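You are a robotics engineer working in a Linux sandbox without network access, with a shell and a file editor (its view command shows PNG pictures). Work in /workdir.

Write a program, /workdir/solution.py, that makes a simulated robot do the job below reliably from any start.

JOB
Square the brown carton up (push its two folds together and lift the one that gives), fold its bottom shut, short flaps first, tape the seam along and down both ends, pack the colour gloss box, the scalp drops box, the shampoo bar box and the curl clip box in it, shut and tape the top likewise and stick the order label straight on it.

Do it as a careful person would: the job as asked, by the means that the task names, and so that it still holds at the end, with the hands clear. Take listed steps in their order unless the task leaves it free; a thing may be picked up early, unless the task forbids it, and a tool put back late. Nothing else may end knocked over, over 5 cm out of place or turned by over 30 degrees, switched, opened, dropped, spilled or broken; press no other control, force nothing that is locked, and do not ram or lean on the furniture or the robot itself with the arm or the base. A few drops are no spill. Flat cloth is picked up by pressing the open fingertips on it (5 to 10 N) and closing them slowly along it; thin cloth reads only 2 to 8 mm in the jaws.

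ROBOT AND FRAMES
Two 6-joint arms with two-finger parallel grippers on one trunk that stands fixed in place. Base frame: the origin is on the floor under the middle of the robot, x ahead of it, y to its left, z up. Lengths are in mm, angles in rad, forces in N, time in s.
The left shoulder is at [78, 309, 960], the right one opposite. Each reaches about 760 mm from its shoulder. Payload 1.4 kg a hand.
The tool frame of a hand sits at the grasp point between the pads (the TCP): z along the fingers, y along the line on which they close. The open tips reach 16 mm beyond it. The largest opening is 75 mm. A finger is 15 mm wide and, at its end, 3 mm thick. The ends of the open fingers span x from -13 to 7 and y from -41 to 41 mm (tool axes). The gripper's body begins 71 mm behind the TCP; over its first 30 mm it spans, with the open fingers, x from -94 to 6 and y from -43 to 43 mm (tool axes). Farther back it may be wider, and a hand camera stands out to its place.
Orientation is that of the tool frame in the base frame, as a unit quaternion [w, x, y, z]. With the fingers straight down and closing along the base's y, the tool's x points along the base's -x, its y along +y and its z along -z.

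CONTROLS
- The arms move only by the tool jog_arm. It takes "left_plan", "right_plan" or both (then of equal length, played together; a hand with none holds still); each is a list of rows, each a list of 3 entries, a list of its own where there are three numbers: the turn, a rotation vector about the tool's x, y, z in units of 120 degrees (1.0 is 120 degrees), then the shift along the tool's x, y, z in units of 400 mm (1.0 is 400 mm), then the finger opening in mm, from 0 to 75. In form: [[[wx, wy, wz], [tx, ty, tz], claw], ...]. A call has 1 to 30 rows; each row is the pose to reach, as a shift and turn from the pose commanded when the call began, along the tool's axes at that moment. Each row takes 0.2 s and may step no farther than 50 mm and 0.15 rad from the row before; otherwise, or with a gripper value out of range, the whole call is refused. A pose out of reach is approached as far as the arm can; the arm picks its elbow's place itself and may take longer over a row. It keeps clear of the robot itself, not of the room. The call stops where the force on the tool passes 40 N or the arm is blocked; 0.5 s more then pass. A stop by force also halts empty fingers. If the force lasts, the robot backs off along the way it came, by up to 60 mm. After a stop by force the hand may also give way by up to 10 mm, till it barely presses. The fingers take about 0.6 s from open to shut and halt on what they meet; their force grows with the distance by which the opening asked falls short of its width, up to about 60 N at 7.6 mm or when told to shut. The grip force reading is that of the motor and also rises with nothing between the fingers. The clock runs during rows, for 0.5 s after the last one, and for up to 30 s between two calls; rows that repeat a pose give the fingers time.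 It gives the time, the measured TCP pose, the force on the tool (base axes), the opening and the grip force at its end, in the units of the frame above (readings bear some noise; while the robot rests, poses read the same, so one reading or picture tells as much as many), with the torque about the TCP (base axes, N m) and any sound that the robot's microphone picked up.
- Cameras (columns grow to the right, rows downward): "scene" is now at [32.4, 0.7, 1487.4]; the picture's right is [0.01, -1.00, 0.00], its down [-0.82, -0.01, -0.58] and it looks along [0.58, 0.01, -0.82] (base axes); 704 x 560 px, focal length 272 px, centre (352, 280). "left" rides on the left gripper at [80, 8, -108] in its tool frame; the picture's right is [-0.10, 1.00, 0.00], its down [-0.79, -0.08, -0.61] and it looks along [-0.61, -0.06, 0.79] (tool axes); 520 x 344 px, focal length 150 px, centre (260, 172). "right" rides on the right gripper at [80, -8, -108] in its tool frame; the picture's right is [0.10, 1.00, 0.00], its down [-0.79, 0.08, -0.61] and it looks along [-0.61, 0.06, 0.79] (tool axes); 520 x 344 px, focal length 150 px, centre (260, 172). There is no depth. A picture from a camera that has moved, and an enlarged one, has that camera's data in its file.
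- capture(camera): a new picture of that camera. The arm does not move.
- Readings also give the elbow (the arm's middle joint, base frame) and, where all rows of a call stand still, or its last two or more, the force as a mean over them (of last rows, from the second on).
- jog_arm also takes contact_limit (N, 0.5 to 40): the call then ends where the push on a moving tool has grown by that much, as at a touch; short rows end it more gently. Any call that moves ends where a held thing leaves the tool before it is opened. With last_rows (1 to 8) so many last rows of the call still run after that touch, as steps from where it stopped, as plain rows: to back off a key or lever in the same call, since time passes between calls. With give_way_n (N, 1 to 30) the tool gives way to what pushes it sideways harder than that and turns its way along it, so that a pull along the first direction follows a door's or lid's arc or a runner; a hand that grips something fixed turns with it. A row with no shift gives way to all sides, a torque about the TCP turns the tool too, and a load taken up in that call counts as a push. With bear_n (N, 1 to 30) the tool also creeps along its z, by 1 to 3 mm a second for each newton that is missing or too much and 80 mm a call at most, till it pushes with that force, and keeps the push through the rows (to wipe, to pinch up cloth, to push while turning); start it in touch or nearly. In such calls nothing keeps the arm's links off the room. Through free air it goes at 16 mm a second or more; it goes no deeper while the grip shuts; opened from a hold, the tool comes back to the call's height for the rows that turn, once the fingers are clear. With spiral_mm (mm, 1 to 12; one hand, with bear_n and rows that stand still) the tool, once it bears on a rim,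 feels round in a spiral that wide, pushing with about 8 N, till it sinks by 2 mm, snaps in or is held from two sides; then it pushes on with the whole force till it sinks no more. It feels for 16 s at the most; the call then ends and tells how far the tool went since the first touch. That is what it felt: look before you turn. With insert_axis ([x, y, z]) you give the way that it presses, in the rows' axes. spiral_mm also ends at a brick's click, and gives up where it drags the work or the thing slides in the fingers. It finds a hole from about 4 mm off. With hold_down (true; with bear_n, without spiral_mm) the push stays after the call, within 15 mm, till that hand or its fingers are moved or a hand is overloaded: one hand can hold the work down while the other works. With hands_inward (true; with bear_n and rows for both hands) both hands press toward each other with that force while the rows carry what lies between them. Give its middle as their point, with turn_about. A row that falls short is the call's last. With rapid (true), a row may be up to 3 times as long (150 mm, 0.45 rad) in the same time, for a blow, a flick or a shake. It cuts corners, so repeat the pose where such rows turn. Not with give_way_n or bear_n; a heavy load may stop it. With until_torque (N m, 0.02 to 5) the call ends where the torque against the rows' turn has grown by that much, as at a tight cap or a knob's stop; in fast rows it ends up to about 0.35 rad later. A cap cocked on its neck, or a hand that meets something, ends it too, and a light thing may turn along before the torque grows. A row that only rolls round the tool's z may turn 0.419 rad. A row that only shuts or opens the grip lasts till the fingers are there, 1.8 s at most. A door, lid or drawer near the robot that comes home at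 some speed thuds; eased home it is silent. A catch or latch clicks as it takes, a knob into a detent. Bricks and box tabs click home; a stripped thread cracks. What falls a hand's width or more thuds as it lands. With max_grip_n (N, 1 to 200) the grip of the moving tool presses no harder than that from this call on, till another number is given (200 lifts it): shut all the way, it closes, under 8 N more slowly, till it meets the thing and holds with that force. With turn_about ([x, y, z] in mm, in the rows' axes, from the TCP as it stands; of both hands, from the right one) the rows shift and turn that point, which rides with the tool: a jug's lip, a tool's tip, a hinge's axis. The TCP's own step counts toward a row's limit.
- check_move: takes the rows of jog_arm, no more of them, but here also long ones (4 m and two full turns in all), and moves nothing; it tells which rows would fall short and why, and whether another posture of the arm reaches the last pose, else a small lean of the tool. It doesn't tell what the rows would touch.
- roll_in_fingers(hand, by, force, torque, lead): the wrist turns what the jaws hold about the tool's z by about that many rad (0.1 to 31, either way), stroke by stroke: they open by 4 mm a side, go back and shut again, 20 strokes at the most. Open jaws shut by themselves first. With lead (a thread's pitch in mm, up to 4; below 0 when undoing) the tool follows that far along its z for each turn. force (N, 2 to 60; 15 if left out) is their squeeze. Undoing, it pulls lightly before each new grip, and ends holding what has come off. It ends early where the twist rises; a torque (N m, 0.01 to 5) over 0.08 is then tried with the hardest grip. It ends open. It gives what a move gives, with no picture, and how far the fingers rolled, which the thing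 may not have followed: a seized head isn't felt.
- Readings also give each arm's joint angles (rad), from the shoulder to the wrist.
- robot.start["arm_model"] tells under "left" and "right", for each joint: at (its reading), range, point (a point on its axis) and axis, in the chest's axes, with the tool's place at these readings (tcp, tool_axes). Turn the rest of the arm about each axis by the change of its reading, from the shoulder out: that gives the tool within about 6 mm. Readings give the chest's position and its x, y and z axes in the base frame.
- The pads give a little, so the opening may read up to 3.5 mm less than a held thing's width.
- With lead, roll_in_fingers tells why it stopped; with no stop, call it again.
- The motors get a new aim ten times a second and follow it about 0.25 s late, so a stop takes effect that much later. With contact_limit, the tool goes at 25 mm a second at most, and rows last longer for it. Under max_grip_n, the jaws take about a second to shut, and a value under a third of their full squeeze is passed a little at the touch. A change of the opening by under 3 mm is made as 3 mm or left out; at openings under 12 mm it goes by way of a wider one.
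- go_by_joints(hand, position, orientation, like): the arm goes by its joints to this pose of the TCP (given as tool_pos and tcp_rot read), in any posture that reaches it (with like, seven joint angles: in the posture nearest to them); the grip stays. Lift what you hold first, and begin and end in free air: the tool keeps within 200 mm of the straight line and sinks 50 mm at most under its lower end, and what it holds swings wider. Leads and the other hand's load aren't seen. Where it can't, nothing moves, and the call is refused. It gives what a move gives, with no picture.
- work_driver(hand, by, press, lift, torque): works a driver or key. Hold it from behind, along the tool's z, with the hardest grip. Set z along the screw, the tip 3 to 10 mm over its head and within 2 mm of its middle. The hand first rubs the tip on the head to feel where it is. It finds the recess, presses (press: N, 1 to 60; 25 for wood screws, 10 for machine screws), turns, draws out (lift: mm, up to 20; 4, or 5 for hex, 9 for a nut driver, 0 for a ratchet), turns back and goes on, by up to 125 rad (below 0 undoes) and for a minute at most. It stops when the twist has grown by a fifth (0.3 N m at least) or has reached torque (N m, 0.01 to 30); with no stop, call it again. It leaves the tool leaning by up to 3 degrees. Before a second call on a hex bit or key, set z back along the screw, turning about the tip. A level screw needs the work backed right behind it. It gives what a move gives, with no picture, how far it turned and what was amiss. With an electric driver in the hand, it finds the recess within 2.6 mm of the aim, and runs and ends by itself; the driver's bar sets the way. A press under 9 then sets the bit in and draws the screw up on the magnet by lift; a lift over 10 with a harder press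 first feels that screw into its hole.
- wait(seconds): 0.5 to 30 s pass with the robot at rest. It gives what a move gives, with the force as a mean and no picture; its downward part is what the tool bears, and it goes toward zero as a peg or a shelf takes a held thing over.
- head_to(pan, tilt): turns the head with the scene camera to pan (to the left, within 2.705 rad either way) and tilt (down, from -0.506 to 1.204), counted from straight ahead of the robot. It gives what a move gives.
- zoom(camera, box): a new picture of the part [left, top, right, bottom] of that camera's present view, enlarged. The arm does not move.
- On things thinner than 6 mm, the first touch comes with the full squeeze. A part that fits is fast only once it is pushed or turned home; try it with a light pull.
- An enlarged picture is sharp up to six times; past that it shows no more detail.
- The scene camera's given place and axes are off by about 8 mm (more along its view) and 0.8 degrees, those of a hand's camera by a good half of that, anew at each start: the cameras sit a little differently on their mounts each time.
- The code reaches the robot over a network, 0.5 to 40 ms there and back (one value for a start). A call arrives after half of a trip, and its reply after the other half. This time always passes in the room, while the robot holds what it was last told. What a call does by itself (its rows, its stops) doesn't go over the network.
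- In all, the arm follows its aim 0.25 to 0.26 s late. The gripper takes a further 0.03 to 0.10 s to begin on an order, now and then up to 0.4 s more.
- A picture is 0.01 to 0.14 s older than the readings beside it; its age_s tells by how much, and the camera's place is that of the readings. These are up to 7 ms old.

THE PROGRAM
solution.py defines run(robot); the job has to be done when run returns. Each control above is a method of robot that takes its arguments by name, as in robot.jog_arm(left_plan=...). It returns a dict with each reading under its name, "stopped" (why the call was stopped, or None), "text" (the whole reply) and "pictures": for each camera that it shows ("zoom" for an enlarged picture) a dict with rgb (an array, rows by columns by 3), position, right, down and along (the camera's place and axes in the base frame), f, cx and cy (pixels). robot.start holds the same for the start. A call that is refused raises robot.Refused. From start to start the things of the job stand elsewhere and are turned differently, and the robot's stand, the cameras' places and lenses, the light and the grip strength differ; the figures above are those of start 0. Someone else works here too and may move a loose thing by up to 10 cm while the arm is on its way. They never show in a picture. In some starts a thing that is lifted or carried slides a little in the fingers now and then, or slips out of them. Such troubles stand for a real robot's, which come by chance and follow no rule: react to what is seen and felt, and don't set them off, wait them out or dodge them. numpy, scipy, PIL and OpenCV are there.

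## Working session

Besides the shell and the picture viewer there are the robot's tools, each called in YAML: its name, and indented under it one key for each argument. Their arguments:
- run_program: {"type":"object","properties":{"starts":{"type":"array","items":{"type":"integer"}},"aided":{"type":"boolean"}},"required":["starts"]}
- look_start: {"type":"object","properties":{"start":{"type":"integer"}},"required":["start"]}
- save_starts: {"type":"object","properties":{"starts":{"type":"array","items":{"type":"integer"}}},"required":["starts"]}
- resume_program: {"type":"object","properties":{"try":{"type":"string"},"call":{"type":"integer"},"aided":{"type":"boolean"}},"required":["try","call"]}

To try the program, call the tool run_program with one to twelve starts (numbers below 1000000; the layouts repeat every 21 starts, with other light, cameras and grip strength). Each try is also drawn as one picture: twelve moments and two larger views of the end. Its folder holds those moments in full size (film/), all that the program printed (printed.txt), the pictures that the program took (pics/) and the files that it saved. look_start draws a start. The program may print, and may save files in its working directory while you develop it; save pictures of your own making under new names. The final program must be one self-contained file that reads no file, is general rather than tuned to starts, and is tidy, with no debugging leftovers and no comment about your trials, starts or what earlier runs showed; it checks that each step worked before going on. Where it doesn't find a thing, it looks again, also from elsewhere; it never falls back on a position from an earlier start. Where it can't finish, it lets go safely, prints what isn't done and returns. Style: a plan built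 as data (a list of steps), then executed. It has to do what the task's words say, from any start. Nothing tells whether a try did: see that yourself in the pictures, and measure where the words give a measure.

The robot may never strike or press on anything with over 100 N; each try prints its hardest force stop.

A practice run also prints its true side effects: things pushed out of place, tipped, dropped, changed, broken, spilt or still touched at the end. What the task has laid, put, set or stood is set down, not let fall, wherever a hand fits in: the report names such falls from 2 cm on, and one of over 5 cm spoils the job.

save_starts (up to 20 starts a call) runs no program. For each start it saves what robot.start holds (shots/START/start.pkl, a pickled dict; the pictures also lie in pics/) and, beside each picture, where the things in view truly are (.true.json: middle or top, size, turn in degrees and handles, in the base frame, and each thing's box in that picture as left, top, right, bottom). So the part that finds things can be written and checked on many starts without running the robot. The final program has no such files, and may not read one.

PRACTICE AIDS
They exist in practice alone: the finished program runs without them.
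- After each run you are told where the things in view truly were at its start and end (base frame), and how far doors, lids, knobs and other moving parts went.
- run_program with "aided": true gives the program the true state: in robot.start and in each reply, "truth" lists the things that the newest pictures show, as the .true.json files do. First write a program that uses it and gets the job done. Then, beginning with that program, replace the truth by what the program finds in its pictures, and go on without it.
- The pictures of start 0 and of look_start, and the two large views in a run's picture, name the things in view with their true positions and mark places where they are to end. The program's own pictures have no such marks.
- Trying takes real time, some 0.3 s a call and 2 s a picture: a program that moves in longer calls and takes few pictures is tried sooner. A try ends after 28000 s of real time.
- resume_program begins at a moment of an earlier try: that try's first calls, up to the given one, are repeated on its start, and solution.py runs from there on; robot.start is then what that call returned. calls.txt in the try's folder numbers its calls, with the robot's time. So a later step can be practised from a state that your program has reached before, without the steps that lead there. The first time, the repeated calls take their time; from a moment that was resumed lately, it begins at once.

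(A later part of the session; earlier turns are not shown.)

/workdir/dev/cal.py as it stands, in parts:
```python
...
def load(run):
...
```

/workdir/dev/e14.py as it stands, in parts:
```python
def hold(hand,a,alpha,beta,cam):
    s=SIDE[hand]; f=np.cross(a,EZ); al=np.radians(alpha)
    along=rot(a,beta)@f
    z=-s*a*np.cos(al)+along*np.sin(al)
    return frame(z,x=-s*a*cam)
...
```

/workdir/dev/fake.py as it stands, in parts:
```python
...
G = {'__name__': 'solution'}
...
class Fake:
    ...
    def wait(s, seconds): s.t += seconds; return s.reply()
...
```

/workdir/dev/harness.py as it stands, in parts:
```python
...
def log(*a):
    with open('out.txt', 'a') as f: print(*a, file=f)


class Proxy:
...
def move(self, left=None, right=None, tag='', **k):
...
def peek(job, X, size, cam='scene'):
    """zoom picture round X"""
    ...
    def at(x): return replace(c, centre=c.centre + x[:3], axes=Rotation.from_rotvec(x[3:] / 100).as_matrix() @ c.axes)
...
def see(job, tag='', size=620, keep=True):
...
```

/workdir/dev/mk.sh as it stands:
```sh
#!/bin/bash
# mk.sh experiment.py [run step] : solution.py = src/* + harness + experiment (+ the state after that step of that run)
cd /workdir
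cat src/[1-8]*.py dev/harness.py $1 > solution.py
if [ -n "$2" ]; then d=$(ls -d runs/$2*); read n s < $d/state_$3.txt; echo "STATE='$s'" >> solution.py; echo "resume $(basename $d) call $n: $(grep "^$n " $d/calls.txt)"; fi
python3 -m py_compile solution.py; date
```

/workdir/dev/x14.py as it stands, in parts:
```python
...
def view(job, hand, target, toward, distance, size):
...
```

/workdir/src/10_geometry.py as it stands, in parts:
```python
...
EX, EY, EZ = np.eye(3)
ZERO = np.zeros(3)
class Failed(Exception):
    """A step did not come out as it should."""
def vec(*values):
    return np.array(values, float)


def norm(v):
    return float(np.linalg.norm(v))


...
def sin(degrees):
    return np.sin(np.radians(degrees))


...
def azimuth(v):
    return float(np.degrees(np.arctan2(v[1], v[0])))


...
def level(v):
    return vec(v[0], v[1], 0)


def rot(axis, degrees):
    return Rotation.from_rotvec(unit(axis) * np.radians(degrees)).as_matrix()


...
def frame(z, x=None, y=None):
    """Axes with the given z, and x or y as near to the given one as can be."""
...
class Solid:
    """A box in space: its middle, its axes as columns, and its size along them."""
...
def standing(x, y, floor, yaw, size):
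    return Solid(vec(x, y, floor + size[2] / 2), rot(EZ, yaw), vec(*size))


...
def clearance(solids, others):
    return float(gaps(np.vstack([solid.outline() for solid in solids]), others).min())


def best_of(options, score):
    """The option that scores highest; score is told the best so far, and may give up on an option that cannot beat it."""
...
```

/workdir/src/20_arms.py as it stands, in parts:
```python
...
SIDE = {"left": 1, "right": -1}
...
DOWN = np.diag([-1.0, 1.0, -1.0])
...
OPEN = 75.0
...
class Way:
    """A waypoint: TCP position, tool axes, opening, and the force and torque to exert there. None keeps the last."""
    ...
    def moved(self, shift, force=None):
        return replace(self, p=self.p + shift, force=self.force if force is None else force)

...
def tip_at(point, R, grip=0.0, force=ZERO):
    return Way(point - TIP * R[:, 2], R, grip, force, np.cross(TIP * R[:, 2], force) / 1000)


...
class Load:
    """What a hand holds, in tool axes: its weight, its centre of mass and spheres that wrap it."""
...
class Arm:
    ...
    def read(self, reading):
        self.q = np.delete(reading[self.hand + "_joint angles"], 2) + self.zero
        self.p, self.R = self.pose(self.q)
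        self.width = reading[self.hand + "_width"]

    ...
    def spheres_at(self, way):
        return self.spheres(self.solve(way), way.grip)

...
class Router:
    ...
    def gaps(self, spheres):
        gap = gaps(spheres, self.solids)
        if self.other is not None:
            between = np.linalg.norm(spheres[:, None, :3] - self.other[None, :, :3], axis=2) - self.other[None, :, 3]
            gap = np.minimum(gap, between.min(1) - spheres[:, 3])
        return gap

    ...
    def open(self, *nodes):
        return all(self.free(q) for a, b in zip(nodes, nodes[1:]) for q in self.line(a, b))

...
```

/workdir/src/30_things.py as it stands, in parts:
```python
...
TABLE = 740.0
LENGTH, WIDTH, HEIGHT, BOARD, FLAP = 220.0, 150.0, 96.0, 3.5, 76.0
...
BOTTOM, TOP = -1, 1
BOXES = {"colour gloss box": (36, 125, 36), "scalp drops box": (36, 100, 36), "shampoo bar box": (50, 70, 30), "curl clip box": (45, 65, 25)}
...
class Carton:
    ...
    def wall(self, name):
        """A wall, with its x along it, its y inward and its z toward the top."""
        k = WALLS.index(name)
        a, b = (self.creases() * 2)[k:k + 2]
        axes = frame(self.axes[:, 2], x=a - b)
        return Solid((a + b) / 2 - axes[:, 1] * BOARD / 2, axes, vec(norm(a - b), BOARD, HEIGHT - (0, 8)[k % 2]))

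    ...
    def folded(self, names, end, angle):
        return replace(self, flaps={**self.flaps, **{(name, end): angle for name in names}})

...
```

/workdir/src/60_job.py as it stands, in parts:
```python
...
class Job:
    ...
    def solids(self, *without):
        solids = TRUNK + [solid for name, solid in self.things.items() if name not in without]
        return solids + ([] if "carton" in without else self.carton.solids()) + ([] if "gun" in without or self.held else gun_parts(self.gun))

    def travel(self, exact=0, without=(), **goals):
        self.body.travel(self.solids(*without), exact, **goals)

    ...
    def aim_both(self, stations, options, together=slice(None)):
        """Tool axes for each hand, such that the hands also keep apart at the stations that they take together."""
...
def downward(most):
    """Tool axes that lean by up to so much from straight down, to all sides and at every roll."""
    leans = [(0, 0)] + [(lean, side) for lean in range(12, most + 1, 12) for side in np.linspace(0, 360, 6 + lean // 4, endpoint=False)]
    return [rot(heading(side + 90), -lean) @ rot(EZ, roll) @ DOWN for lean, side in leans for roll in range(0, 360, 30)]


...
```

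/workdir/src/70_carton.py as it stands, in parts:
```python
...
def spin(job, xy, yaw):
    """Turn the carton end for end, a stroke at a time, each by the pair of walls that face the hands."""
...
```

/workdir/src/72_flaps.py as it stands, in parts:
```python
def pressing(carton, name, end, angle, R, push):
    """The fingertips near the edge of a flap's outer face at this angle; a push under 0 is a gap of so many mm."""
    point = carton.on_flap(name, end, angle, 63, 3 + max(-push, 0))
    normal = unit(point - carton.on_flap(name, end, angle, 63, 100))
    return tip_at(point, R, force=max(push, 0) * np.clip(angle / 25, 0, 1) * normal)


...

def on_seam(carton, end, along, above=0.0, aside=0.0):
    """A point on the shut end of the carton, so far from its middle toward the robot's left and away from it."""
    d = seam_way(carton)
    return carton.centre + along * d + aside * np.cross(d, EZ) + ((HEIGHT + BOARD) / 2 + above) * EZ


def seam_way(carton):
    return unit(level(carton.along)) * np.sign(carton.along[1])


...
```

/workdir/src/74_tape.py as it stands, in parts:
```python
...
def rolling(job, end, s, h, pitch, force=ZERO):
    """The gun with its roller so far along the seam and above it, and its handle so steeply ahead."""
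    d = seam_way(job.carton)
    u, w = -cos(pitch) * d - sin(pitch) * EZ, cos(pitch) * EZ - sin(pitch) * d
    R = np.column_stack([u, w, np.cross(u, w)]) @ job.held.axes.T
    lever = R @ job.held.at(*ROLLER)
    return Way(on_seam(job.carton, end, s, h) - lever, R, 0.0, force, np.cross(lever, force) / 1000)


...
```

View /workdir/v/a.png

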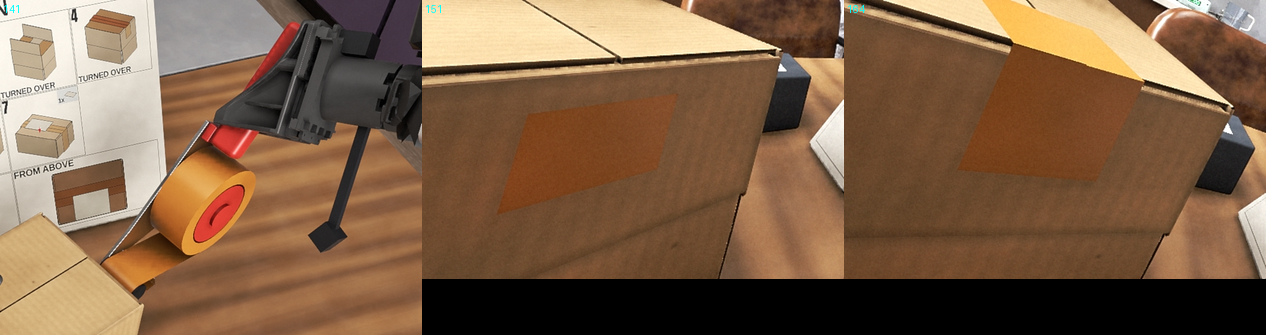

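```bash
cd /workdir
cat dev/layouts.py; python3 dev/layouts.py
```

```text
import json,glob,numpy as np,cv2
W=np.full((4*300,5*330,3),255,np.uint8)
for k in range(20):
    T={}
    for f in glob.glob(f'/workdir/shots/{k}/pics/*.true.json'):
        d=json.load(open(f))
        for t in (d if isinstance(d,list) else d['things']): T[t['name']]=t
    ox,oy=(k%5)*330,(k//5)*300
    def px(p): return (int(ox+(420-p[1])*0.27),int(oy+290-(p[0]-100)*0.3))
    def poly(c,yaw,pts,col):
        a=np.radians(yaw); R=np.array([[np.cos(a),-np.sin(a)],[np.sin(a),np.cos(a)]])
        cv2.polylines(W,[np.array([px(np.array(c[:2])+R@p) for p in pts])],True,col,1,cv2.LINE_AA)
    def rect(x0,x1,y0,y1): return [(x0,y0),(x1,y0),(x1,y1),(x0,y1)]
    for n,t in T.items():
        if 'size' not in t or 'centre' not in t: continue
        s=t['size']
        if n=='brown carton': poly(t['centre'],t['yaw'],rect(-110,260,-124,124),(0,100,200)); poly(t['centre'],t['yaw'],rect(-110,260,-48,48),(0,100,200))
        elif n=='red tape gun':
            poly(t['centre'],t['yaw'],rect(-153,-25,-28,-6),(0,0,255)); poly(t['centre'],t['yaw'],[(36+53.5*np.cos(a),9+53.5*np.sin(a)) for a in np.arange(0,6.3,.4)],(0,0,255)); poly(t['centre'],t['yaw'],rect(90,153,-62,-20),(0,0,255))
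        elif n=='order label': poly(t['centre'],t['yaw'],rect(-60,60,-33,85),(0,0,0))
        elif n!='label feeder': poly(t['centre'],t['yaw'],rect(-s[0]/2,s[0]/2,-s[1]/2,s[1]/2),(200,0,0))
    for y in (300,-300): cv2.circle(W,px((100,y)),4,(0,0,0),-1)
    for x in (300,500,700): cv2.line(W,px((x,400)),px((x,380)),(0,0,0)); 
    cv2.putText(W,str(k),(ox+5,oy+20),0,0.6,(0,0,0)); cv2.rectangle(W,(ox,oy),(ox+330,oy+300),(180,180,180))
cv2.imwrite('/workdir/v/lay.png',W)
```

View /workdir/v/lay.png

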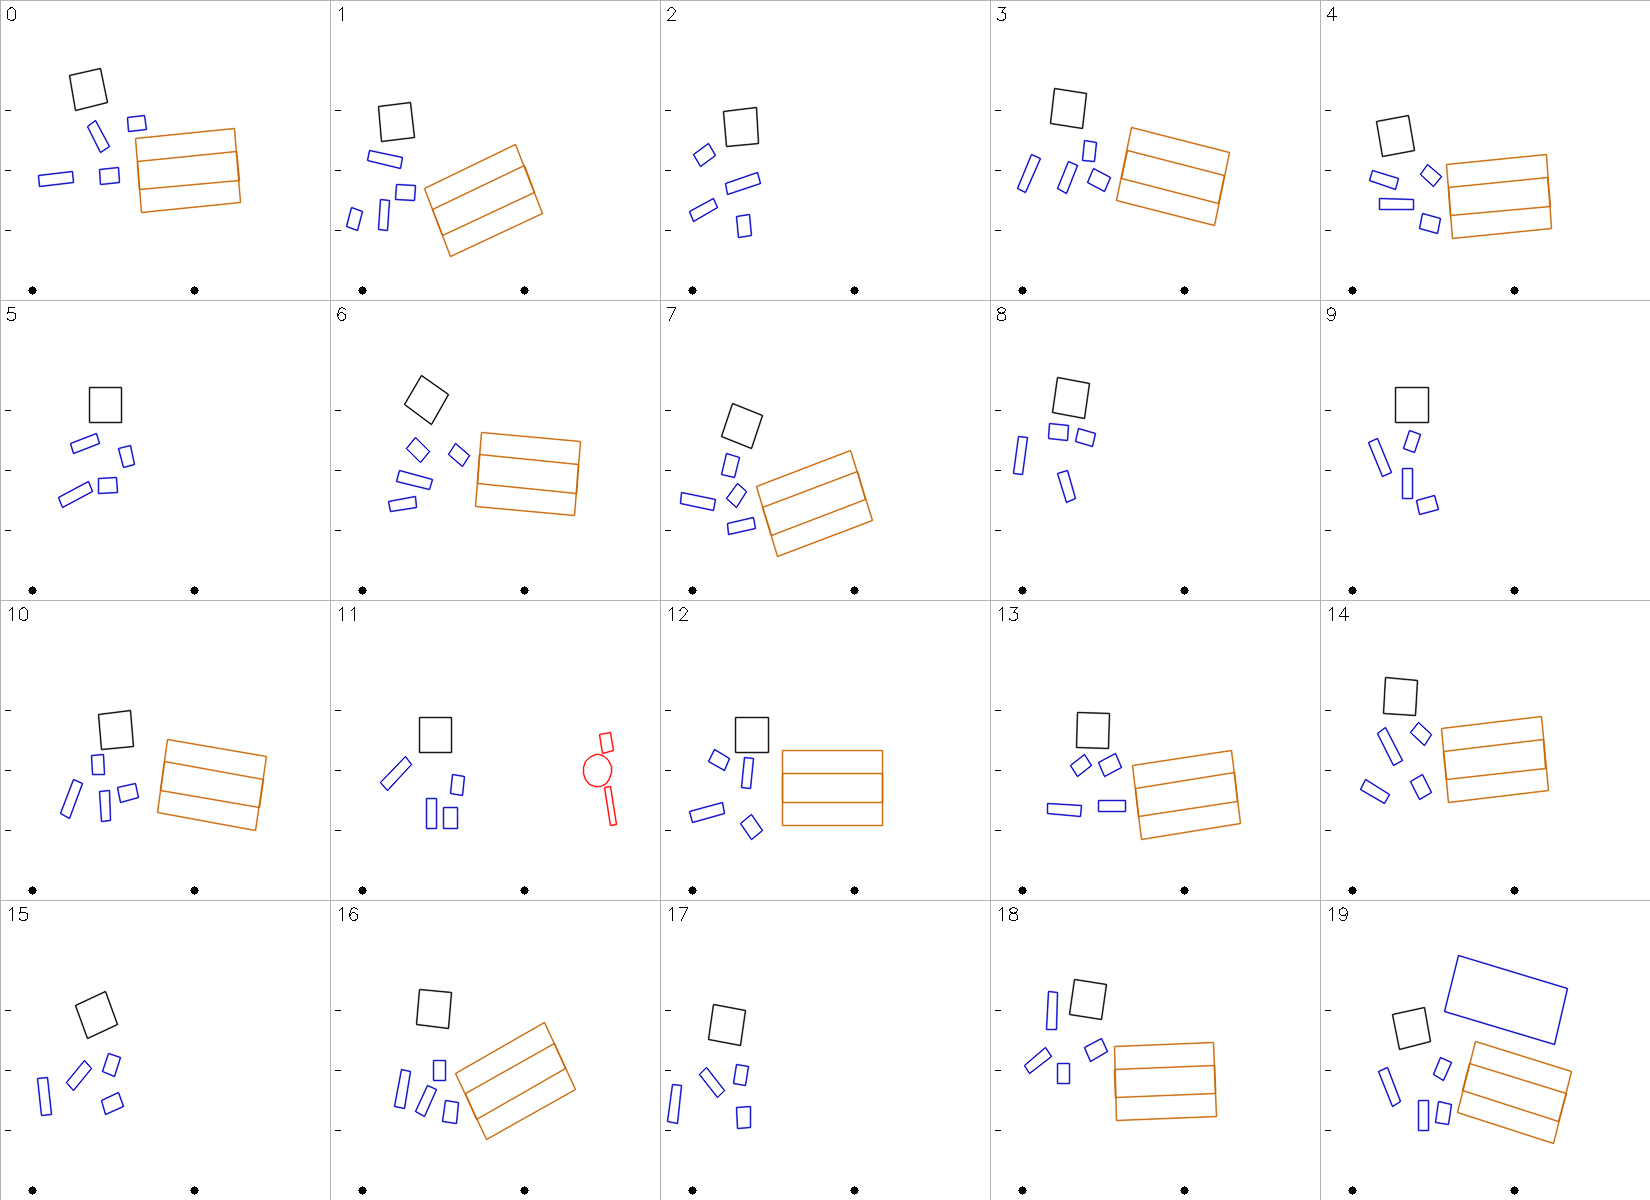

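```bash
cd /workdir
cut -c1-170 runs/039*/out.txt | grep -v "^aim" | tail -24; ls runs/037*/state* runs/039*/state*; cat dev/x5.py
```

```text
== up done #92 t=155.8 cpu=0.0
  near #98 t=171.5 l tip=[ 539.1 -128.1  976.5] e=[1.1 1.6 1.5] re=[-0.2 -0.2  0.2] w=0.0
  near #98 t=171.5 r tip=[ 362.8 -172.5  975.5] e=[ 0.7 -0.2  0.5] re=[ 0.1 -0.2  0.1] w=0.0
  fold #99 t=173.9 l tip=[ 523.4 -125.8  976.4] e=[24.3 14.2  7.1] re=[-0.2 -2.5  3.3] w=0.0
  fold #99 t=173.9 r tip=[ 388.1 -165.8  968.6] e=[-13.   -4.1  -0.1] re=[-0.5  2.5 -0.1] w=0.0
  SEE folding (0, 10, 20, 30) #100 c=[ 450.5 -148.4  864. ] psi=107.4 up=[-0.  -0.1] ang=89.9 bb=13 bt=2 fb=13 ft=-0 lb=78 rb=78 err=0.6
  fold #101 t=175.9 l tip=[ 530.3 -119.4  975. ] e=[53.7 26.2 25.9] re=[-1.6 -7.4  8.2] w=0.0
  fold #101 t=175.9 r tip=[ 393.5 -161.8  958.1] e=[-30.7  -6.4  10.8] re=[-1.   5.5  0.4] w=0.0
  SEE folding (45, 60) #102 c=[ 457.8 -145.5  863.9] psi=107.9 up=[0.2 0. ] ang=89.9 bb=14 bt=7 fb=14 ft=-5 lb=78 rb=78 err=0.7
  fold #103 t=178.0 l tip=[ 543.5 -114.9  973.4] e=[76.1 33.  53.9] re=[ -3.9 -12.1  12.6] w=0.0
  fold #103 t=178.0 r tip=[ 403.1 -157.6  941. ] e=[-31.8  -5.3  24.5] re=[0.1 5.  0.2] w=0.0
  SEE folding (75, 90) #104 c=[ 470.7 -141.5  861.4] psi=107.8 up=[0.3 0.1] ang=89.9 bb=15 bt=17 fb=15 ft=-15 lb=79 rb=79 err=0.8
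  back #107 t=184.5 l tip=[ 520.3 -126.1  983.2] e=[22.6 14.  12.8] re=[ 0.2 -3.8  4.3] w=0.0
  back #107 t=184.5 r tip=[ 383.1 -164.7  963.5] e=[-19.2  -3.4  -5.9] re=[-1.   4.6  0.4] w=0.0
  SEE back #108 c=[ 455.7 -148.7  868. ] psi=110.7 up=[-2.8 -1. ] ang=89.8 bb=16 bt=6 fb=12 ft=-4 lb=80 rb=80 err=0.5
== long done #108 t=184.5 cpu=2.3
== park done #109 t=189.0 cpu=0.1
  shut #112 t=199.1 l tip=[413.4 -70.6 894. ] e=[-18.3  16.2 -23.8] re=[ 5.2  4.4 -0.4] w=39.9
  SEE held #113 c=[ 388.7 -131.1  873.5] psi=91.3 up=[4.9 2.9] ang=87.9 bb=3 bt=8 fb=4 ft=-3 lb=121 lt=-0 rb=77 err=0.7
== hold done #113 t=199.1 cpu=0.2
runs/037_start12/state_look.txt
runs/037_start12/state_short.txt
runs/039_start12/state_hold.txt
runs/039_start12/state_long.txt
runs/039_start12/state_park.txt
runs/039_start12/state_up.txt
def park(job):
    job.travel(right=Way(vec(300, -520, 960), rot(EZ, -45) @ DOWN))
STEPS=[('turn1',None),('short',fold_pair,('left','right'),BOTTOM,130,5),('long',fold_pair,('front','back'),BOTTOM,90,6)]
```

```bash
cd /workdir; cat > dev/x15.py <<'EOF'
def test(job, end=BOTTOM):
    body = job.body; see(job,'start',420); carton=job.carton
    names = dict(zip(SIDE, sorted(('front','back'), key=lambda name: -carton.wall(name).centre[1])))
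    among = {a: job.solids("carton") + carton.folded(names.values(), end, a).solids() for a in (0, 45, 90)}
    R = job.aim_both(lambda h, axes: [(pressing(carton, names[h], end, a, axes, 0 if a else -22), solids) for a, solids in among.items()], downward(60))
    def both(a, push):
        return {h: pressing(carton, names[h], end, a, R[h], push*25/min(max(a,1),25) if push>0 else push) for h in names}
    def say(tag):
        peek(job,carton.centre,420); T={t['name']:t for t in body.robot.truth}
        log(tag, body.last['t'], [(k[13:18],t['now']) for k,t in sorted(T.items()) if 'bottom flap' in k])
    job.travel(exact=1, **both(0,-22))
    body.move(**both(0,-9), exact=2)
    body.move(**both(13,4), step=5, hold=2); say('4N')
    body.wait(10); say('4N+10s')
    for k in range(3):
        body.move(**{h:[both(14,f)[h] for f in (7,7,2,2)*3] for h in names}); say('pulse 2-7')
    body.move(**both(15,8), step=5, hold=2); say('8N')
    body.wait(10); say('8N+10s')
    body.move(**both(16,12), step=5, hold=2); say('12N')
    body.wait(10); say('12N+10s')
    body.move(**both(14,0), step=5, hold=2); say('0N')
STEPS=[('up',None),('test',test)]
EOF
dev/mk.sh dev/x15.py 039 up
```

```text
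resume 039_start12 call 92: 92 155.8 s jog_arm
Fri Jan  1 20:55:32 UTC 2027
```

resume_program:
  try: "039_start12"
  call: 92
  aided: true

```text
start 12: the program ran to its end; ended at 223 s after 27 calls; force stops 0; side effects: po carton front bottom is still touched; po carton back bottom is still touched; picture: runs/055_start12/film.png
truly, at the start (base frame, mm): brown carton middle [440.0, -145.0, 742.0], turned -90.0 degrees; colour gloss box middle [359.0, 245.0, 758.0], turned 14.0 degrees; brown carton inside top [398.0, -145.0, 818.0], turned -90.0 degrees; scalp drops box middle [491.0, 96.0, 758.0], turned 84.0 degrees; shampoo bar box middle [310.0, 81.0, 755.0], turned -53.0 degrees; curl clip box middle [533.0, 201.0, 752.0], turned -28.0 degrees; order label middle [590.0, 80.0, 815.0], turned -90.0 degrees; brown carton left bottom flap middle [358.0, -110.0, 748.0], turned to 0.0 degrees (shut 90.0, open 0.0); brown carton front bottom flap middle [354.0, -145.0, 742.0], turned to 0.0 degrees (shut 90.0, open 0.0); brown carton left wall middle [440.0, -110.0, 748.0], turned to 2.0 degrees (shut 90.0, open 0.0); brown carton back bottom flap middle [354.0, -295.0, 751.0], turned to 0.0 degrees (shut 90.0, open 0.0); brown carton left top flap middle [522.0, -110.0, 748.0], turned to 0.0 degrees (shut 90.0, open 0.0); brown carton front top flap middle [526.0, -145.0, 742.0], turned to 0.0 degrees (shut 90.0, open 0.0); brown carton back wall middle [440.0, -295.0, 751.0], turned to 178.0 degrees (shut 90.0, open 0.0); brown carton back top flap middle [526.0, -295.0, 751.0], turned to 0.0 degrees (shut 90.0, open 0.0); label feeder middle [616.0, 80.0, 777.0], turned -90.0 degrees
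truly, at the end (base frame, mm): brown carton middle [372.0, -174.0, 864.0], turned -70.0 degrees; colour gloss box middle [359.0, 245.0, 758.0], turned 14.0 degrees; brown carton inside top [444.0, -148.0, 906.0], turned -70.0 degrees; scalp drops box middle [491.0, 96.0, 758.0], turned 84.0 degrees; shampoo bar box middle [310.0, 81.0, 755.0], turned -53.0 degrees; curl clip box middle [533.0, 201.0, 752.0], turned -28.0 degrees; order label middle [590.0, 80.0, 815.0], turned -90.0 degrees; brown carton front bottom flap middle [379.0, -172.0, 950.0], turned to 11.4 degrees (shut 90.0, open 0.0); brown carton back bottom flap middle [507.0, -125.0, 949.0], turned to 14.7 degrees (shut 90.0, open 0.0); brown carton left bottom flap middle [419.0, -78.0, 916.0], turned to 79.0 degrees (shut 90.0, open 0.0); brown carton back wall middle [516.0, -122.0, 864.0], turned to 90.1 degrees (shut 90.0, open 0.0); brown carton right bottom flap middle [469.0, -218.0, 915.0], turned to 79.3 degrees (shut 90.0, open 0.0); brown carton left wall middle [406.0, -43.0, 864.0], turned to 89.9 degrees (shut 90.0, open 0.0); brown carton right wall middle [482.0, -253.0, 864.0], turned to 89.9 degrees (shut 90.0, open 0.0); brown carton front top flap middle [373.0, -174.0, 778.0], turned to 1.4 degrees (shut 90.0, open 0.0); brown carton back top flap middle [516.0, -122.0, 778.0], turned to 0.5 degrees (shut 90.0, open 0.0)
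truly, parts that move: brown carton left bottom flap turns from 90 (shut) to 0 (open) degrees: 0 at the start, 0 to 134.9 on the way, 79 at the end; brown carton front bottom flap turns from 90 (shut) to 0 (open) degrees: 0 at the start, 0 to 20.1 on the way, 11.4 at the end; brown carton left wall turns from 90 (shut) to 0 (open) degrees: 2 at the start, 2 to 135 on the way, 89.9 at the end; brown carton back bottom flap turns from 90 (shut) to 0 (open) degrees: 0 at the start, -6 to 20.5 on the way, 14.7 at the end; brown carton left top flap turns from 90 (shut) to 0 (open) degrees: 0 at the start, 0 to 0 on the way, -0 at the end; brown carton front top flap turns from 90 (shut) to 0 (open) degrees: 0 at the start, 0 to 4 on the way, 1.4 at the end; brown carton back wall turns from 90 (shut) to 0 (open) degrees: 178 at the start, 45 to 178 on the way, 90.1 at the end; brown carton back top flap turns from 90 (shut) to 0 (open) degrees: 0 at the start, 0 to 0.7 on the way, 0.5 at the end
```

```bash
cd /workdir; cat $(ls -d runs/*/ | tail -1)out.txt | cut -c1-200
```

```text
  SEE start #93 c=[ 450. -151.  864.] psi=105.1 up=[-0. -0.] ang=88.2 bb=-1 fb=-0 lb=78 lt=-0 rb=77 rt=-0 err=0.3
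aim both 0.63 [(np.float64(0.63), [0.57, -0.48, -0.67], [-0.78, -0.57, -0.25]), (np.float64(1.05), [0.2, 0.35, -0.91], [-0.52, 0.83, 0.2])]
4N 173.7 [('back ', 12.9), ('front', 12.0), ('left ', 77.9), ('right', 77.5)]
4N+10s 184.3 [('back ', 13.0), ('front', 12.1), ('left ', 77.9), ('right', 77.6)]
pulse 2-7 188.5 [('back ', 13.1), ('front', 12.8), ('left ', 78.0), ('right', 77.8)]
pulse 2-7 192.8 [('back ', 13.3), ('front', 13.1), ('left ', 78.1), ('right', 78.0)]
pulse 2-7 197.0 [('back ', 13.4), ('front', 13.3), ('left ', 78.2), ('right', 78.1)]
8N 198.8 [('back ', 13.8), ('front', 13.7), ('left ', 78.3), ('right', 78.2)]
8N+10s 209.4 [('back ', 15.0), ('front', 14.8), ('left ', 79.2), ('right', 79.2)]
12N 210.8 [('back ', 15.6), ('front', 15.4), ('left ', 79.4), ('right', 79.4)]
12N+10s 221.4 [('back ', 20.5), ('front', 20.1), ('left ', 81.7), ('right', 81.8)]
0N 223.2 [('back ', 14.7), ('front', 11.4), ('left ', 79.0), ('right', 79.3)]
== test done #119 t=223.2 cpu=2.8
```

```bash
cd /workdir
cat > src/76_pack.py <<'EOF'
# ---------------------------------------------------------------- packing

# Two stacks toward the left end leave room to bend the right flap well past shut: along the seam, aside, and on what.
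SLOTS = {"colour gloss box": (28, 29, None), "scalp drops box": (28, -29, None),
         "shampoo bar box": (38, 30, "colour gloss box"), "curl clip box": (14, -30, "scalp drops box")}


def slot(carton, name):
    along, aside, under = SLOTS[name]
    x, y, _ = on_seam(carton, along, 0, aside)
    return standing(x, y, TABLE + 2 * BOARD + 0.75 + (BOXES[under][2] if under else 0), azimuth(seam_way(carton)) - 90, BOXES[name])


def on_box(box, hold, spare):
    """The jaws across a box: so far along it, leaning so much along it, with the camera to this side, and so much wider than it."""
    shift, lean, side = hold
    R = box.axes @ frame(rot(EX, lean) @ -EZ, y=side * EX)
    return tip_at(box.at(0, shift * box.size[1], box.size[2] / 2 - 17), R, min(box.size[0] + spare, OPEN))


def rise_from(job, box):
    """How far a box must rise to be clear of what is round it."""
    inside = norm(level(box.centre - job.carton.centre)) < WIDTH / 2
    return (job.carton.centre[2] + HEIGHT / 2 + FLAP + 14 - box.at(0, 0, -box.size[2] / 2)[2]) if inside else 55.0


def grip_ease(job, name, box, hand, hold, spare, enough=-np.inf):
    """How easily a hand takes or leaves the box at this place."""
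    way, solids = on_box(box, hold, spare), job.solids(name)
    ease = job.body.ease(hand, [(way.moved(f * rise_from(job, box) * EZ), solids) for f in (0, 1, 0.3, 0.6)], enough)
    return ease if ease <= enough else min(ease, gaps(job.body.arms[hand].spheres_at(way)[:6], job.solids(name, "table")).min() / 4 + 0.6)


def best_carry(job, name, goals, hands=SIDE):
    """The hand, the hold and the goal with which the box is most easily carried to one of these goals."""
    holds = product(hands, product((0, -0.15, 0.15, -0.3, 0.3), (0, -10, 10, -20, 20, -32, 32, -45, 45), (1, -1)))
    picks = sorted(((grip_ease(job, name, job.things[name], *hold, 24, 0.0), hold) for hold in holds), key=lambda pair: -pair[0])

    def score(option, high):
        (pick, (hand, hold)), (cost, goal) = option
        cost += abs(hold[0]) / 5
        ease = min(pick, 1.0)
        return ease - cost if ease - cost <= high else min(ease, grip_ease(job, name, goal, hand, hold, 10, high + cost)) - cost

    ((_, (hand, hold)), (_, goal)), ease = best_of(product(picks, goals), score)
    log('carry', name, hand, hold, goal.centre, round(goal.yaw), round(ease, 2))
    return ease, hand, hold, goal


def carry(job, name, hand, hold, goal):
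    body, arm, box = job.body, job.body.arms[hand], job.things[name]
    take = on_box(box, hold, 24)
    job.travel(**{hand: take.moved(55 * EZ)})
    body.move(**{hand: take.moved(24 * EZ)}, step=15, exact=1)
    body.move(**{hand: take}, step=10, exact=1, tag='down')
    body.move(**{hand: Way(grip=0.0)}, hold=8, max_grip_n=14, tag='shut')
    if abs(arm.width - box.size[0]) > 5:
        raise Failed(f"the {name} is not in the fingers")
    wrap_up = [(*(take.R.T @ (box.at(0, f * box.size[1], 0) - take.p)), box.size[0] * 0.62) for f in (-0.35, 0, 0.35)]
    arm.load = Load(0.6, ZERO, np.array(wrap_up))
    del job.things[name]
    body.move(**{hand: arm.goal.moved(55 * EZ)}, step=15, tag='lift')
    put = replace(on_box(goal, hold, 0), grip=0.0)
    rise = rise_from(job, goal)
    job.travel(exact=1, **{hand: put.moved(rise * EZ)})
    for f in (0.6, 0.3):
        body.move(**{hand: put.moved(f * rise * EZ)}, step=12, exact=1, tag='lower')
    peek(job, goal.centre, 400)
    body.move(**{hand: put.moved(5 * EZ)}, step=10, exact=2, tag='low')
    arm.load = Load()
    body.move(**{hand: put.moved(ZERO, -1.5 * EZ)}, step=3, hold=1, tag='set')
    free = on_box(goal, hold, 10)
    body.move(**{hand: free}, hold=2, max_grip_n=200)
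    body.move(**{hand: free.moved(25 * EZ)}, step=8, exact=1, tag='free')
    body.move(**{hand: free.moved((rise - 10) * EZ)}, step=15, tag='out')
    job.things[name] = goal


def poses_in(box, leans=(0,)):
    """The box either way round, and tipped a little to either side, each with its cost."""
    return [(abs(lean) / 100, replace(box, axes=box.axes @ rot(EY, lean) @ rot(EZ, turn), centre=box.centre + abs(sin(lean)) * box.size[0] / 2 * EZ))
            for lean in leans for turn in (0, 180)]


def pack(job, name):
    goals = poses_in(slot(job.carton, name), (0, -6, 6))
    ease, *how = best_carry(job, name, goals)
    if ease < 0.1:
        spots = [standing(x, y, TABLE, yaw, BOXES[name]) for x, y, yaw in product(range(320, 520, 30), range(0, 120, 30), range(0, 180, 30))]
        spots = [spot for spot in spots if clearance([spot], job.solids(name, "table")) > 25]

        def onward(spot, high):
            job.things[name] = spot
            return best_carry(job, name, goals, ["right"])[0]

        box = job.things[name]
        spot, _ = best_of(sorted(spots, key=lambda s: norm(s.centre[:2] - vec(400, 40)))[:8], onward)
        job.things[name] = box
        carry(job, name, *best_carry(job, name, poses_in(spot), ["left"])[1:])
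        job.travel(left=Way(vec(320, 330, 1000), DOWN, OPEN))
        see_box(job, name)
        ease, *how = best_carry(job, name, goals)
    carry(job, name, *how)
    job.travel(right=Way(vec(300, -480, 1000), rot(EZ, -30) @ DOWN, OPEN))
    see(job, 'packed', 420)
    see_box(job, name)
EOF
sed -i 's/on_seam(carton, end, /on_seam(carton, /g; s/on_seam(job.carton, end, /on_seam(job.carton, /g' src/7*.py
cat >> dev/harness.py <<'EOF'


def see_box(job, name, size=300):
    peek(job, job.things[name].centre, size)
    t = [t for t in job.body.robot.truth if t['name'] == name]
    log('  BOX', job.things[name].centre, round(job.things[name].yaw), t)
    if t: job.things[name] = Solid(vec(*t[0]['centre']), rot(EZ, t[0]['yaw']), vec(*BOXES[name]))
EOF
cat > dev/x16.py <<'EOF'
def park(job):
    job.travel(left=Way(vec(320, 330, 1000), DOWN, OPEN), right=Way(vec(300, -480, 1000), rot(EZ, -30) @ DOWN, OPEN)); see(job,'start',420)
STEPS=[('tip2',None),('park',park)]+[(n.split()[0],pack,n) for n in BOXES]
EOF
dev/mk.sh dev/x16.py 049 tip2; cat dev/fake.py
```

```text
resume 049_start12 call 269: 269 495.4 s zoom
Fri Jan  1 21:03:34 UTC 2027
"""Dry run of solution.py on a perfect, empty robot: checks plans and reach without the simulator."""
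import sys, pickle, os, json, numpy as np
from scipy.spatial.transform import Rotation
os.makedirs('/tmp/fake', exist_ok=True); os.chdir('/tmp/fake')
if os.path.exists('out.txt'): os.remove('out.txt')
G = {'__name__': 'solution'}
import types; M = types.ModuleType('solution'); sys.modules['solution'] = M; G = M.__dict__
exec(compile(open('/workdir/solution.py').read(), 'solution.py', 'exec'), G)
class Fake:
    class Refused(Exception): pass
    def __init__(s, k):
        s.start = pickle.load(open(f'/workdir/shots/{k}/start.pkl', 'rb')); s.t = 0
        d = json.load(open(f'/workdir/shots/{k}/pics/000_scene.true.json')); s.start['truth'] = d if isinstance(d, list) else d['things']
    def reply(s):
        b = s.body; out = dict(t=round(s.t, 1), stopped=None, text='')
        for h, a in b.arms.items():
            q = np.clip(a.solve(a.goal) - a.zero, G['LOW'], G['HIGH']); p, R = G['chain'](h, q)[:2]; x, y, z, w = Rotation.from_matrix(R).as_quat()
            out.update({h + '_tool_pos': p, h + '_tcp_rot': [w, x, y, z], h + '_joint angles': np.insert(q, 2, 0), h + '_width': a.goal.grip or (21.8 if a.load.weight else 0.0), h + '_force': [0, 0, 0]})
        return out
    def jog_arm(s, **k): s.t += 0.5 + 0.2 * len(k.get('left_plan') or k.get('right_plan')); return s.reply()
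    def wait(s, seconds): s.t += seconds; return s.reply()
    def head_to(s, **k): s.t += 1; return s.reply()
    def zoom(s, **k): return dict(truth=s.start['truth'])
    def capture(s, camera): return dict(truth=s.start['truth'], pictures=s.start['pictures'])
f = Fake(int(sys.argv[1]) if len(sys.argv) > 1 else 12)
_play = G['Body'].play
def play(self, *a, **k): f.body = self; return _play(self, *a, **k)
G['Body'].play = play
_init = G['Body'].__init__
def init(self, r): _init(self, r); f.body = self
G['Body'].__init__ = init
_thaw = G['thaw']
def thaw(o):
    x = _thaw(o)
    if isinstance(x, G['Body']): f.body = x
    return x
G['thaw'] = thaw
G['see_held'] = G['see_gun'] = lambda *a, **k: None
G['peek'] = lambda *a, **k: None
G['see'] = lambda job, *a, **k: job.carton
G['Arm'].learn = lambda *a: None
G['run'](f)
print(open('out.txt').read())
```

```bash
cd /workdir; sed -i "s/G\['see_held'\] = G\['see_gun'\]/G['see_box'] = G['see_held'] = G['see_gun']/" dev/fake.py; grep -n "def on_seam" src/*; time python3 dev/fake.py | grep -v "^  [a-z]* #" | cut -c1-200
```

```text
src/72_flaps.py:29:def on_seam(carton, along, above=0.0, aside=0.0):
failed in colour
  no route left [(37, -7), (35, 181)] 1 10 [0.47, 0.87, 1.71, -0.26, 1.4, 0.55] [-0.09, 0.2, 1.54, 1.4, 1.57, -0.09]
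== park done #270 t=4.7 cpu=0.5
carry colour gloss box right (0.3, 45, -1) [ 493.4 -117.8  767.6] 4 0.1
carry colour gloss box right (-0.3, -32, 1) [ 493.4 -117.8  767.6] -176 0.21
carry colour gloss box right (-0.15, 10, 1) [ 493.4 -117.8  767.6] 4 0.06
carry colour gloss box right (-0.3, -32, 1) [ 493.4 -117.8  767.6] -176 0.21
carry colour gloss box left (0.3, -32, 1) [440.  30. 758.] 90 0.73
Traceback (most recent call last):
  File "solution.py", line 1263, in run
    step(job, *args)
    ~~~~^^^^^^^^^^^^
  File "solution.py", line 1096, in pack
    carry(job, name, *best_carry(job, name, poses_in(spot), ["left"])[1:])
    ~~~~~^^^^^^^^^^^^^^^^^^^^^^^^^^^^^^^^^^^^^^^^^^^^^^^^^^^^^^^^^^^^^^^^^
  File "solution.py", line 1055, in carry
    raise Failed(f"the {name} is not in the fingers")
solution.Failed: the colour gloss box is not in the fingers


real	0m8.565s
user	0m7.342s
sys	0m0.183s
```

```bash
cd /workdir; python3 - <<'EOF'
import re
s=open('dev/fake.py').read()
s=s.replace("a.goal.grip or (21.8 if a.load.weight else 0.0)","s.width(a)")
s=s.replace("    def jog_arm(s","""    def width(s, a):
        if a.goal.grip: a.had = None; return a.goal.grip
        if getattr(a, 'had', None): return a.had
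        if a.width > 30:
            for n, t in s.job.things.items():
                if n in G['BOXES'] and np.linalg.norm(t.centre - a.goal.p) < 55: a.had = t.size[0]; return a.had
            if np.linalg.norm(s.job.gun.centre - a.goal.p) < 80: a.had = 21.8; return 21.8
        return 21.8 if a.load.weight > 4 else 0.0
    def jog_arm(s""")
s=s.replace("    if isinstance(x, G['Body']): f.body = x\n","    if isinstance(x, G['Body']): f.body = x\n    if isinstance(x, G['Job']): f.job = x\n")
s=s.replace("_thaw = G['thaw']","_jinit = G['Job'].__init__\ndef jinit(self, r): f.job = self; _jinit(self, r)\nG['Job'].__init__ = jinit\n_thaw = G['thaw']")
open('dev/fake.py','w').write(s)
s=open('src/76_pack.py').read()
s=s.replace("(0, -6, 6))","(0, -5, 5, -10, 10))").replace("abs(lean) / 100","abs(lean) / 200")
s=s.replace("(28, 29, None)","(28, 27, None)").replace("(28, -29, None)","(28, -27, None)").replace("(38, 30,","(36, 28,").replace("(14, -30,","(10, -29,")
s=s.replace("[:8], onward","[:14], onward")
open('src/76_pack.py','w').write(s)
EOF
dev/mk.sh dev/x16.py 049 tip2;  time python3 dev/fake.py | grep -v "^  [a-z]* #" | cut -c1-200
```

```text
resume 049_start12 call 269: 269 495.4 s zoom
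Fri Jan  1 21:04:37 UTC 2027
  no route left [(37, -7), (35, 181)] 1 10 [0.47, 0.87, 1.71, -0.26, 1.4, 0.55] [-0.09, 0.2, 1.54, 1.4, 1.57, -0.09]
== park done #270 t=4.7 cpu=0.4
carry colour gloss box right (0.3, 45, -1) [ 491.4 -117.9  767.3] 4 0.13
== colour done #285 t=42.4 cpu=3.6
carry scalp drops box right (-0.3, -45, 1) [ 437.5 -121.2  767.3] -176 0.07
carry scalp drops box right (-0.15, -20, 1) [ 437.5 -121.2  767.3] -176 0.29
carry scalp drops box right (-0.15, -20, 1) [ 437.5 -121.2  767.3] -176 0.29
carry scalp drops box right (-0.15, -20, 1) [ 437.5 -121.2  767.3] -176 0.29
carry scalp drops box right (-0.15, 10, -1) [ 437.5 -121.2  765.8] 4 -0.25
carry scalp drops box right (-0.15, -20, 1) [ 437.5 -121.2  767.3] -176 0.29
carry scalp drops box right (0.15, -10, 1) [ 437.5 -121.2  767.3] -176 0.04
carry scalp drops box right (-0.15, -20, 1) [ 437.5 -121.2  767.3] -176 0.29
carry scalp drops box right (-0.15, -20, 1) [ 437.5 -121.2  767.3] -176 0.29
carry scalp drops box right (-0.3, 0, -1) [ 437.5 -121.2  765.8] 4 -0.26
carry scalp drops box right (0, -10, 1) [ 437.5 -121.2  767.3] -176 0.08
carry scalp drops box right (-0.15, -20, 1) [ 437.5 -121.2  767.3] -176 0.29
carry scalp drops box right (-0.15, -20, 1) [ 437.5 -121.2  767.3] -176 0.29
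carry scalp drops box right (-0.15, -20, 1) [ 437.5 -121.2  767.3] -176 0.29
carry scalp drops box right (-0.3, -20, 1) [ 437.5 -121.2  765.8] -176 -0.32
carry scalp drops box left (0.3, -32, 1) [410.  30. 758.] 90 0.79
carry scalp drops box right (-0.15, -20, 1) [ 437.5 -121.2  767.3] -176 0.29
== scalp done #315 t=107.2 cpu=16.7
carry shampoo bar box right (0, 20, -1) [ 491.9 -109.8  803.1] 4 0.25
== shampoo done #330 t=143.9 cpu=4.6
carry curl clip box right (-0.15, 45, -1) [ 436.6 -139.3  798.2] 4 -0.51
carry curl clip box right (-0.3, 20, -1) [ 436.6 -139.3  798.2] 4 -0.35
carry curl clip box right (0.3, 0, -1) [ 436.6 -139.3  800.2] -176 -0.24
carry curl clip box right (0.3, 0, -1) [ 436.6 -139.3  800.2] -176 -0.02
carry curl clip box right (-0.3, 0, 1) [ 436.6 -139.3  800.2] 4 -0.02
carry curl clip box right (0.3, 0, 1) [ 436.6 -139.3  800.2] -176 -0.25
carry curl clip box right (0.3, 0, 1) [ 436.6 -139.3  798.2] -176 -0.28
carry curl clip box right (0.15, -10, -1) [ 436.6 -139.3  798.2] -176 -0.26
carry curl clip box right (0.3, 0, -1) [ 436.6 -139.3  800.2] -176 -0.15
carry curl clip box right (0.3, 0, -1) [ 436.6 -139.3  800.2] -176 -0.02
carry curl clip box right (-0.3, 0, 1) [ 436.6 -139.3  800.2] 4 -0.02
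carry curl clip box right (-0.3, 0, 1) [ 436.6 -139.3  800.2] 4 -0.02
carry curl clip box right (-0.3, 0, 1) [ 436.6 -139.3  800.2] 4 -0.02
carry curl clip box right (0.3, 10, -1) [ 436.6 -139.3  798.2] -176 -0.25
carry curl clip box right (0.3, 0, -1) [ 436.6 -139.3  800.2] -176 -0.02
carry curl clip box left (0.15, 32, -1) [410.   30.  752.5] -120 0.43
carry curl clip box right (-0.3, 0, 1) [ 436.6 -139.3  800.2] 4 -0.02
  !! reach  right 0.03
== curl done #361 t=222.6 cpu=21.0

real	0m54.922s
user	0m46.801s
sys	0m0.134s
```

```bash
cd /workdir; sed -i 's/if ease < 0.1:/if ease < 0.15:/; s/\[:14\], onward/[:10], onward/' src/76_pack.py; dev/mk.sh dev/x16.py 049 tip2
```

```text
resume 049_start12 call 269: 269 495.4 s zoom
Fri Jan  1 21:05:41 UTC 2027
```

resume_program:
  try: "049_start12"
  call: 269
  aided: true

```text
start 12: the program ran to its end; ended at 717 s after 98 calls; force stops 0; side effects: none; picture: runs/056_start12/film.png
truly, at the start (base frame, mm): brown carton middle [440.0, -145.0, 742.0], turned -90.0 degrees; colour gloss box middle [359.0, 245.0, 758.0], turned 14.0 degrees; brown carton inside top [398.0, -145.0, 818.0], turned -90.0 degrees; scalp drops box middle [491.0, 96.0, 758.0], turned 84.0 degrees; shampoo bar box middle [310.0, 81.0, 755.0], turned -53.0 degrees; curl clip box middle [533.0, 201.0, 752.0], turned -28.0 degrees; order label middle [590.0, 80.0, 815.0], turned -90.0 degrees; brown carton left bottom flap middle [358.0, -110.0, 748.0], turned to 0.0 degrees (shut 90.0, open 0.0); brown carton front bottom flap middle [354.0, -145.0, 742.0], turned to 0.0 degrees (shut 90.0, open 0.0); brown carton left wall middle [440.0, -110.0, 748.0], turned to 2.0 degrees (shut 90.0, open 0.0); brown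 carton back bottom flap middle [354.0, -295.0, 751.0], turned to 0.0 degrees (shut 90.0, open 0.0); brown carton left top flap middle [522.0, -110.0, 748.0], turned to 0.0 degrees (shut 90.0, open 0.0); brown carton front top flap middle [526.0, -145.0, 742.0], turned to 0.0 degrees (shut 90.0, open 0.0); brown carton back wall middle [440.0, -295.0, 751.0], turned to 178.0 degrees (shut 90.0, open 0.0); brown carton back top flap middle [526.0, -295.0, 751.0], turned to 0.0 degrees (shut 90.0, open 0.0); label feeder middle [616.0, 80.0, 777.0], turned -90.0 degrees
truly, at the end (base frame, mm): brown carton middle [461.0, -150.0, 790.0], turned 97.0 degrees; colour gloss box middle [559.0, -115.0, 765.0], turned -170.0 degrees; shampoo bar box middle [342.0, 135.0, 755.0], turned -54.0 degrees; curl clip box middle [533.0, 201.0, 752.0], turned -28.0 degrees; order label middle [590.0, 80.0, 815.0], turned -90.0 degrees; brown carton right wall middle [525.0, -29.0, 790.0], turned to 89.2 degrees (shut 90.0, open 0.0); brown carton right top flap middle [524.0, -28.0, 872.0], turned to -1.0 degrees (shut 90.0, open 0.0); brown carton right bottom flap middle [529.0, -67.0, 746.0], turned to 89.8 degrees (shut 90.0, open 0.0); brown carton front top flap middle [460.0, -150.0, 876.0], turned to -1.4 degrees (shut 90.0, open 0.0); brown carton front bottom flap middle [499.0, -145.0, 742.0], turned to 90.1 degrees (shut 90.0, open 0.0); label feeder middle [616.0, 80.0, 777.0], turned -90.0 degrees; brown carton back bottom flap middle [576.0, -135.0, 742.0], turned to 90.1 degrees (shut 90.0, open 0.0); brown carton back wall middle [614.0, -130.0, 790.0], turned to 90.8 degrees (shut 90.0, open 0.0); brown carton left bottom flap middle [545.0, -213.0, 746.0], turned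 to 89.8 degrees (shut 90.0, open 0.0); brown carton back top flap middle [613.0, -130.0, 876.0], turned to 0.2 degrees (shut 90.0, open 0.0); brown carton left wall middle [550.0, -251.0, 790.0], turned to 89.2 degrees (shut 90.0, open 0.0)
truly, parts that move: brown carton left bottom flap turns from 90 (shut) to 0 (open) degrees: 0 at the start, 0 to 90.2 on the way, 89.8 at the end; brown carton front bottom flap turns from 90 (shut) to 0 (open) degrees: 0 at the start, 0 to 90.4 on the way, 90.1 at the end; brown carton left wall turns from 90 (shut) to 0 (open) degrees: 2 at the start, 2 to 89.2 on the way, 89.2 at the end; brown carton back bottom flap turns from 90 (shut) to 0 (open) degrees: 0 at the start, 0 to 90.2 on the way, 90.1 at the end; brown carton left top flap turns from 90 (shut) to 0 (open) degrees: 0 at the start, -2.1 to 0 on the way, -1.5 at the end; brown carton front top flap turns from 90 (shut) to 0 (open) degrees: 0 at the start, -1.7 to 3 on the way, -1.4 at the end; brown carton back wall turns from 90 (shut) to 0 (open) degrees: 178 at the start, 90.8 to 178 on the way, 90.8 at the end; brown carton back top flap turns from 90 (shut) to 0 (open) degrees: 0 at the start, -1.2 to 0.4 on the way, 0.2 at the end
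failed in shampoo
```

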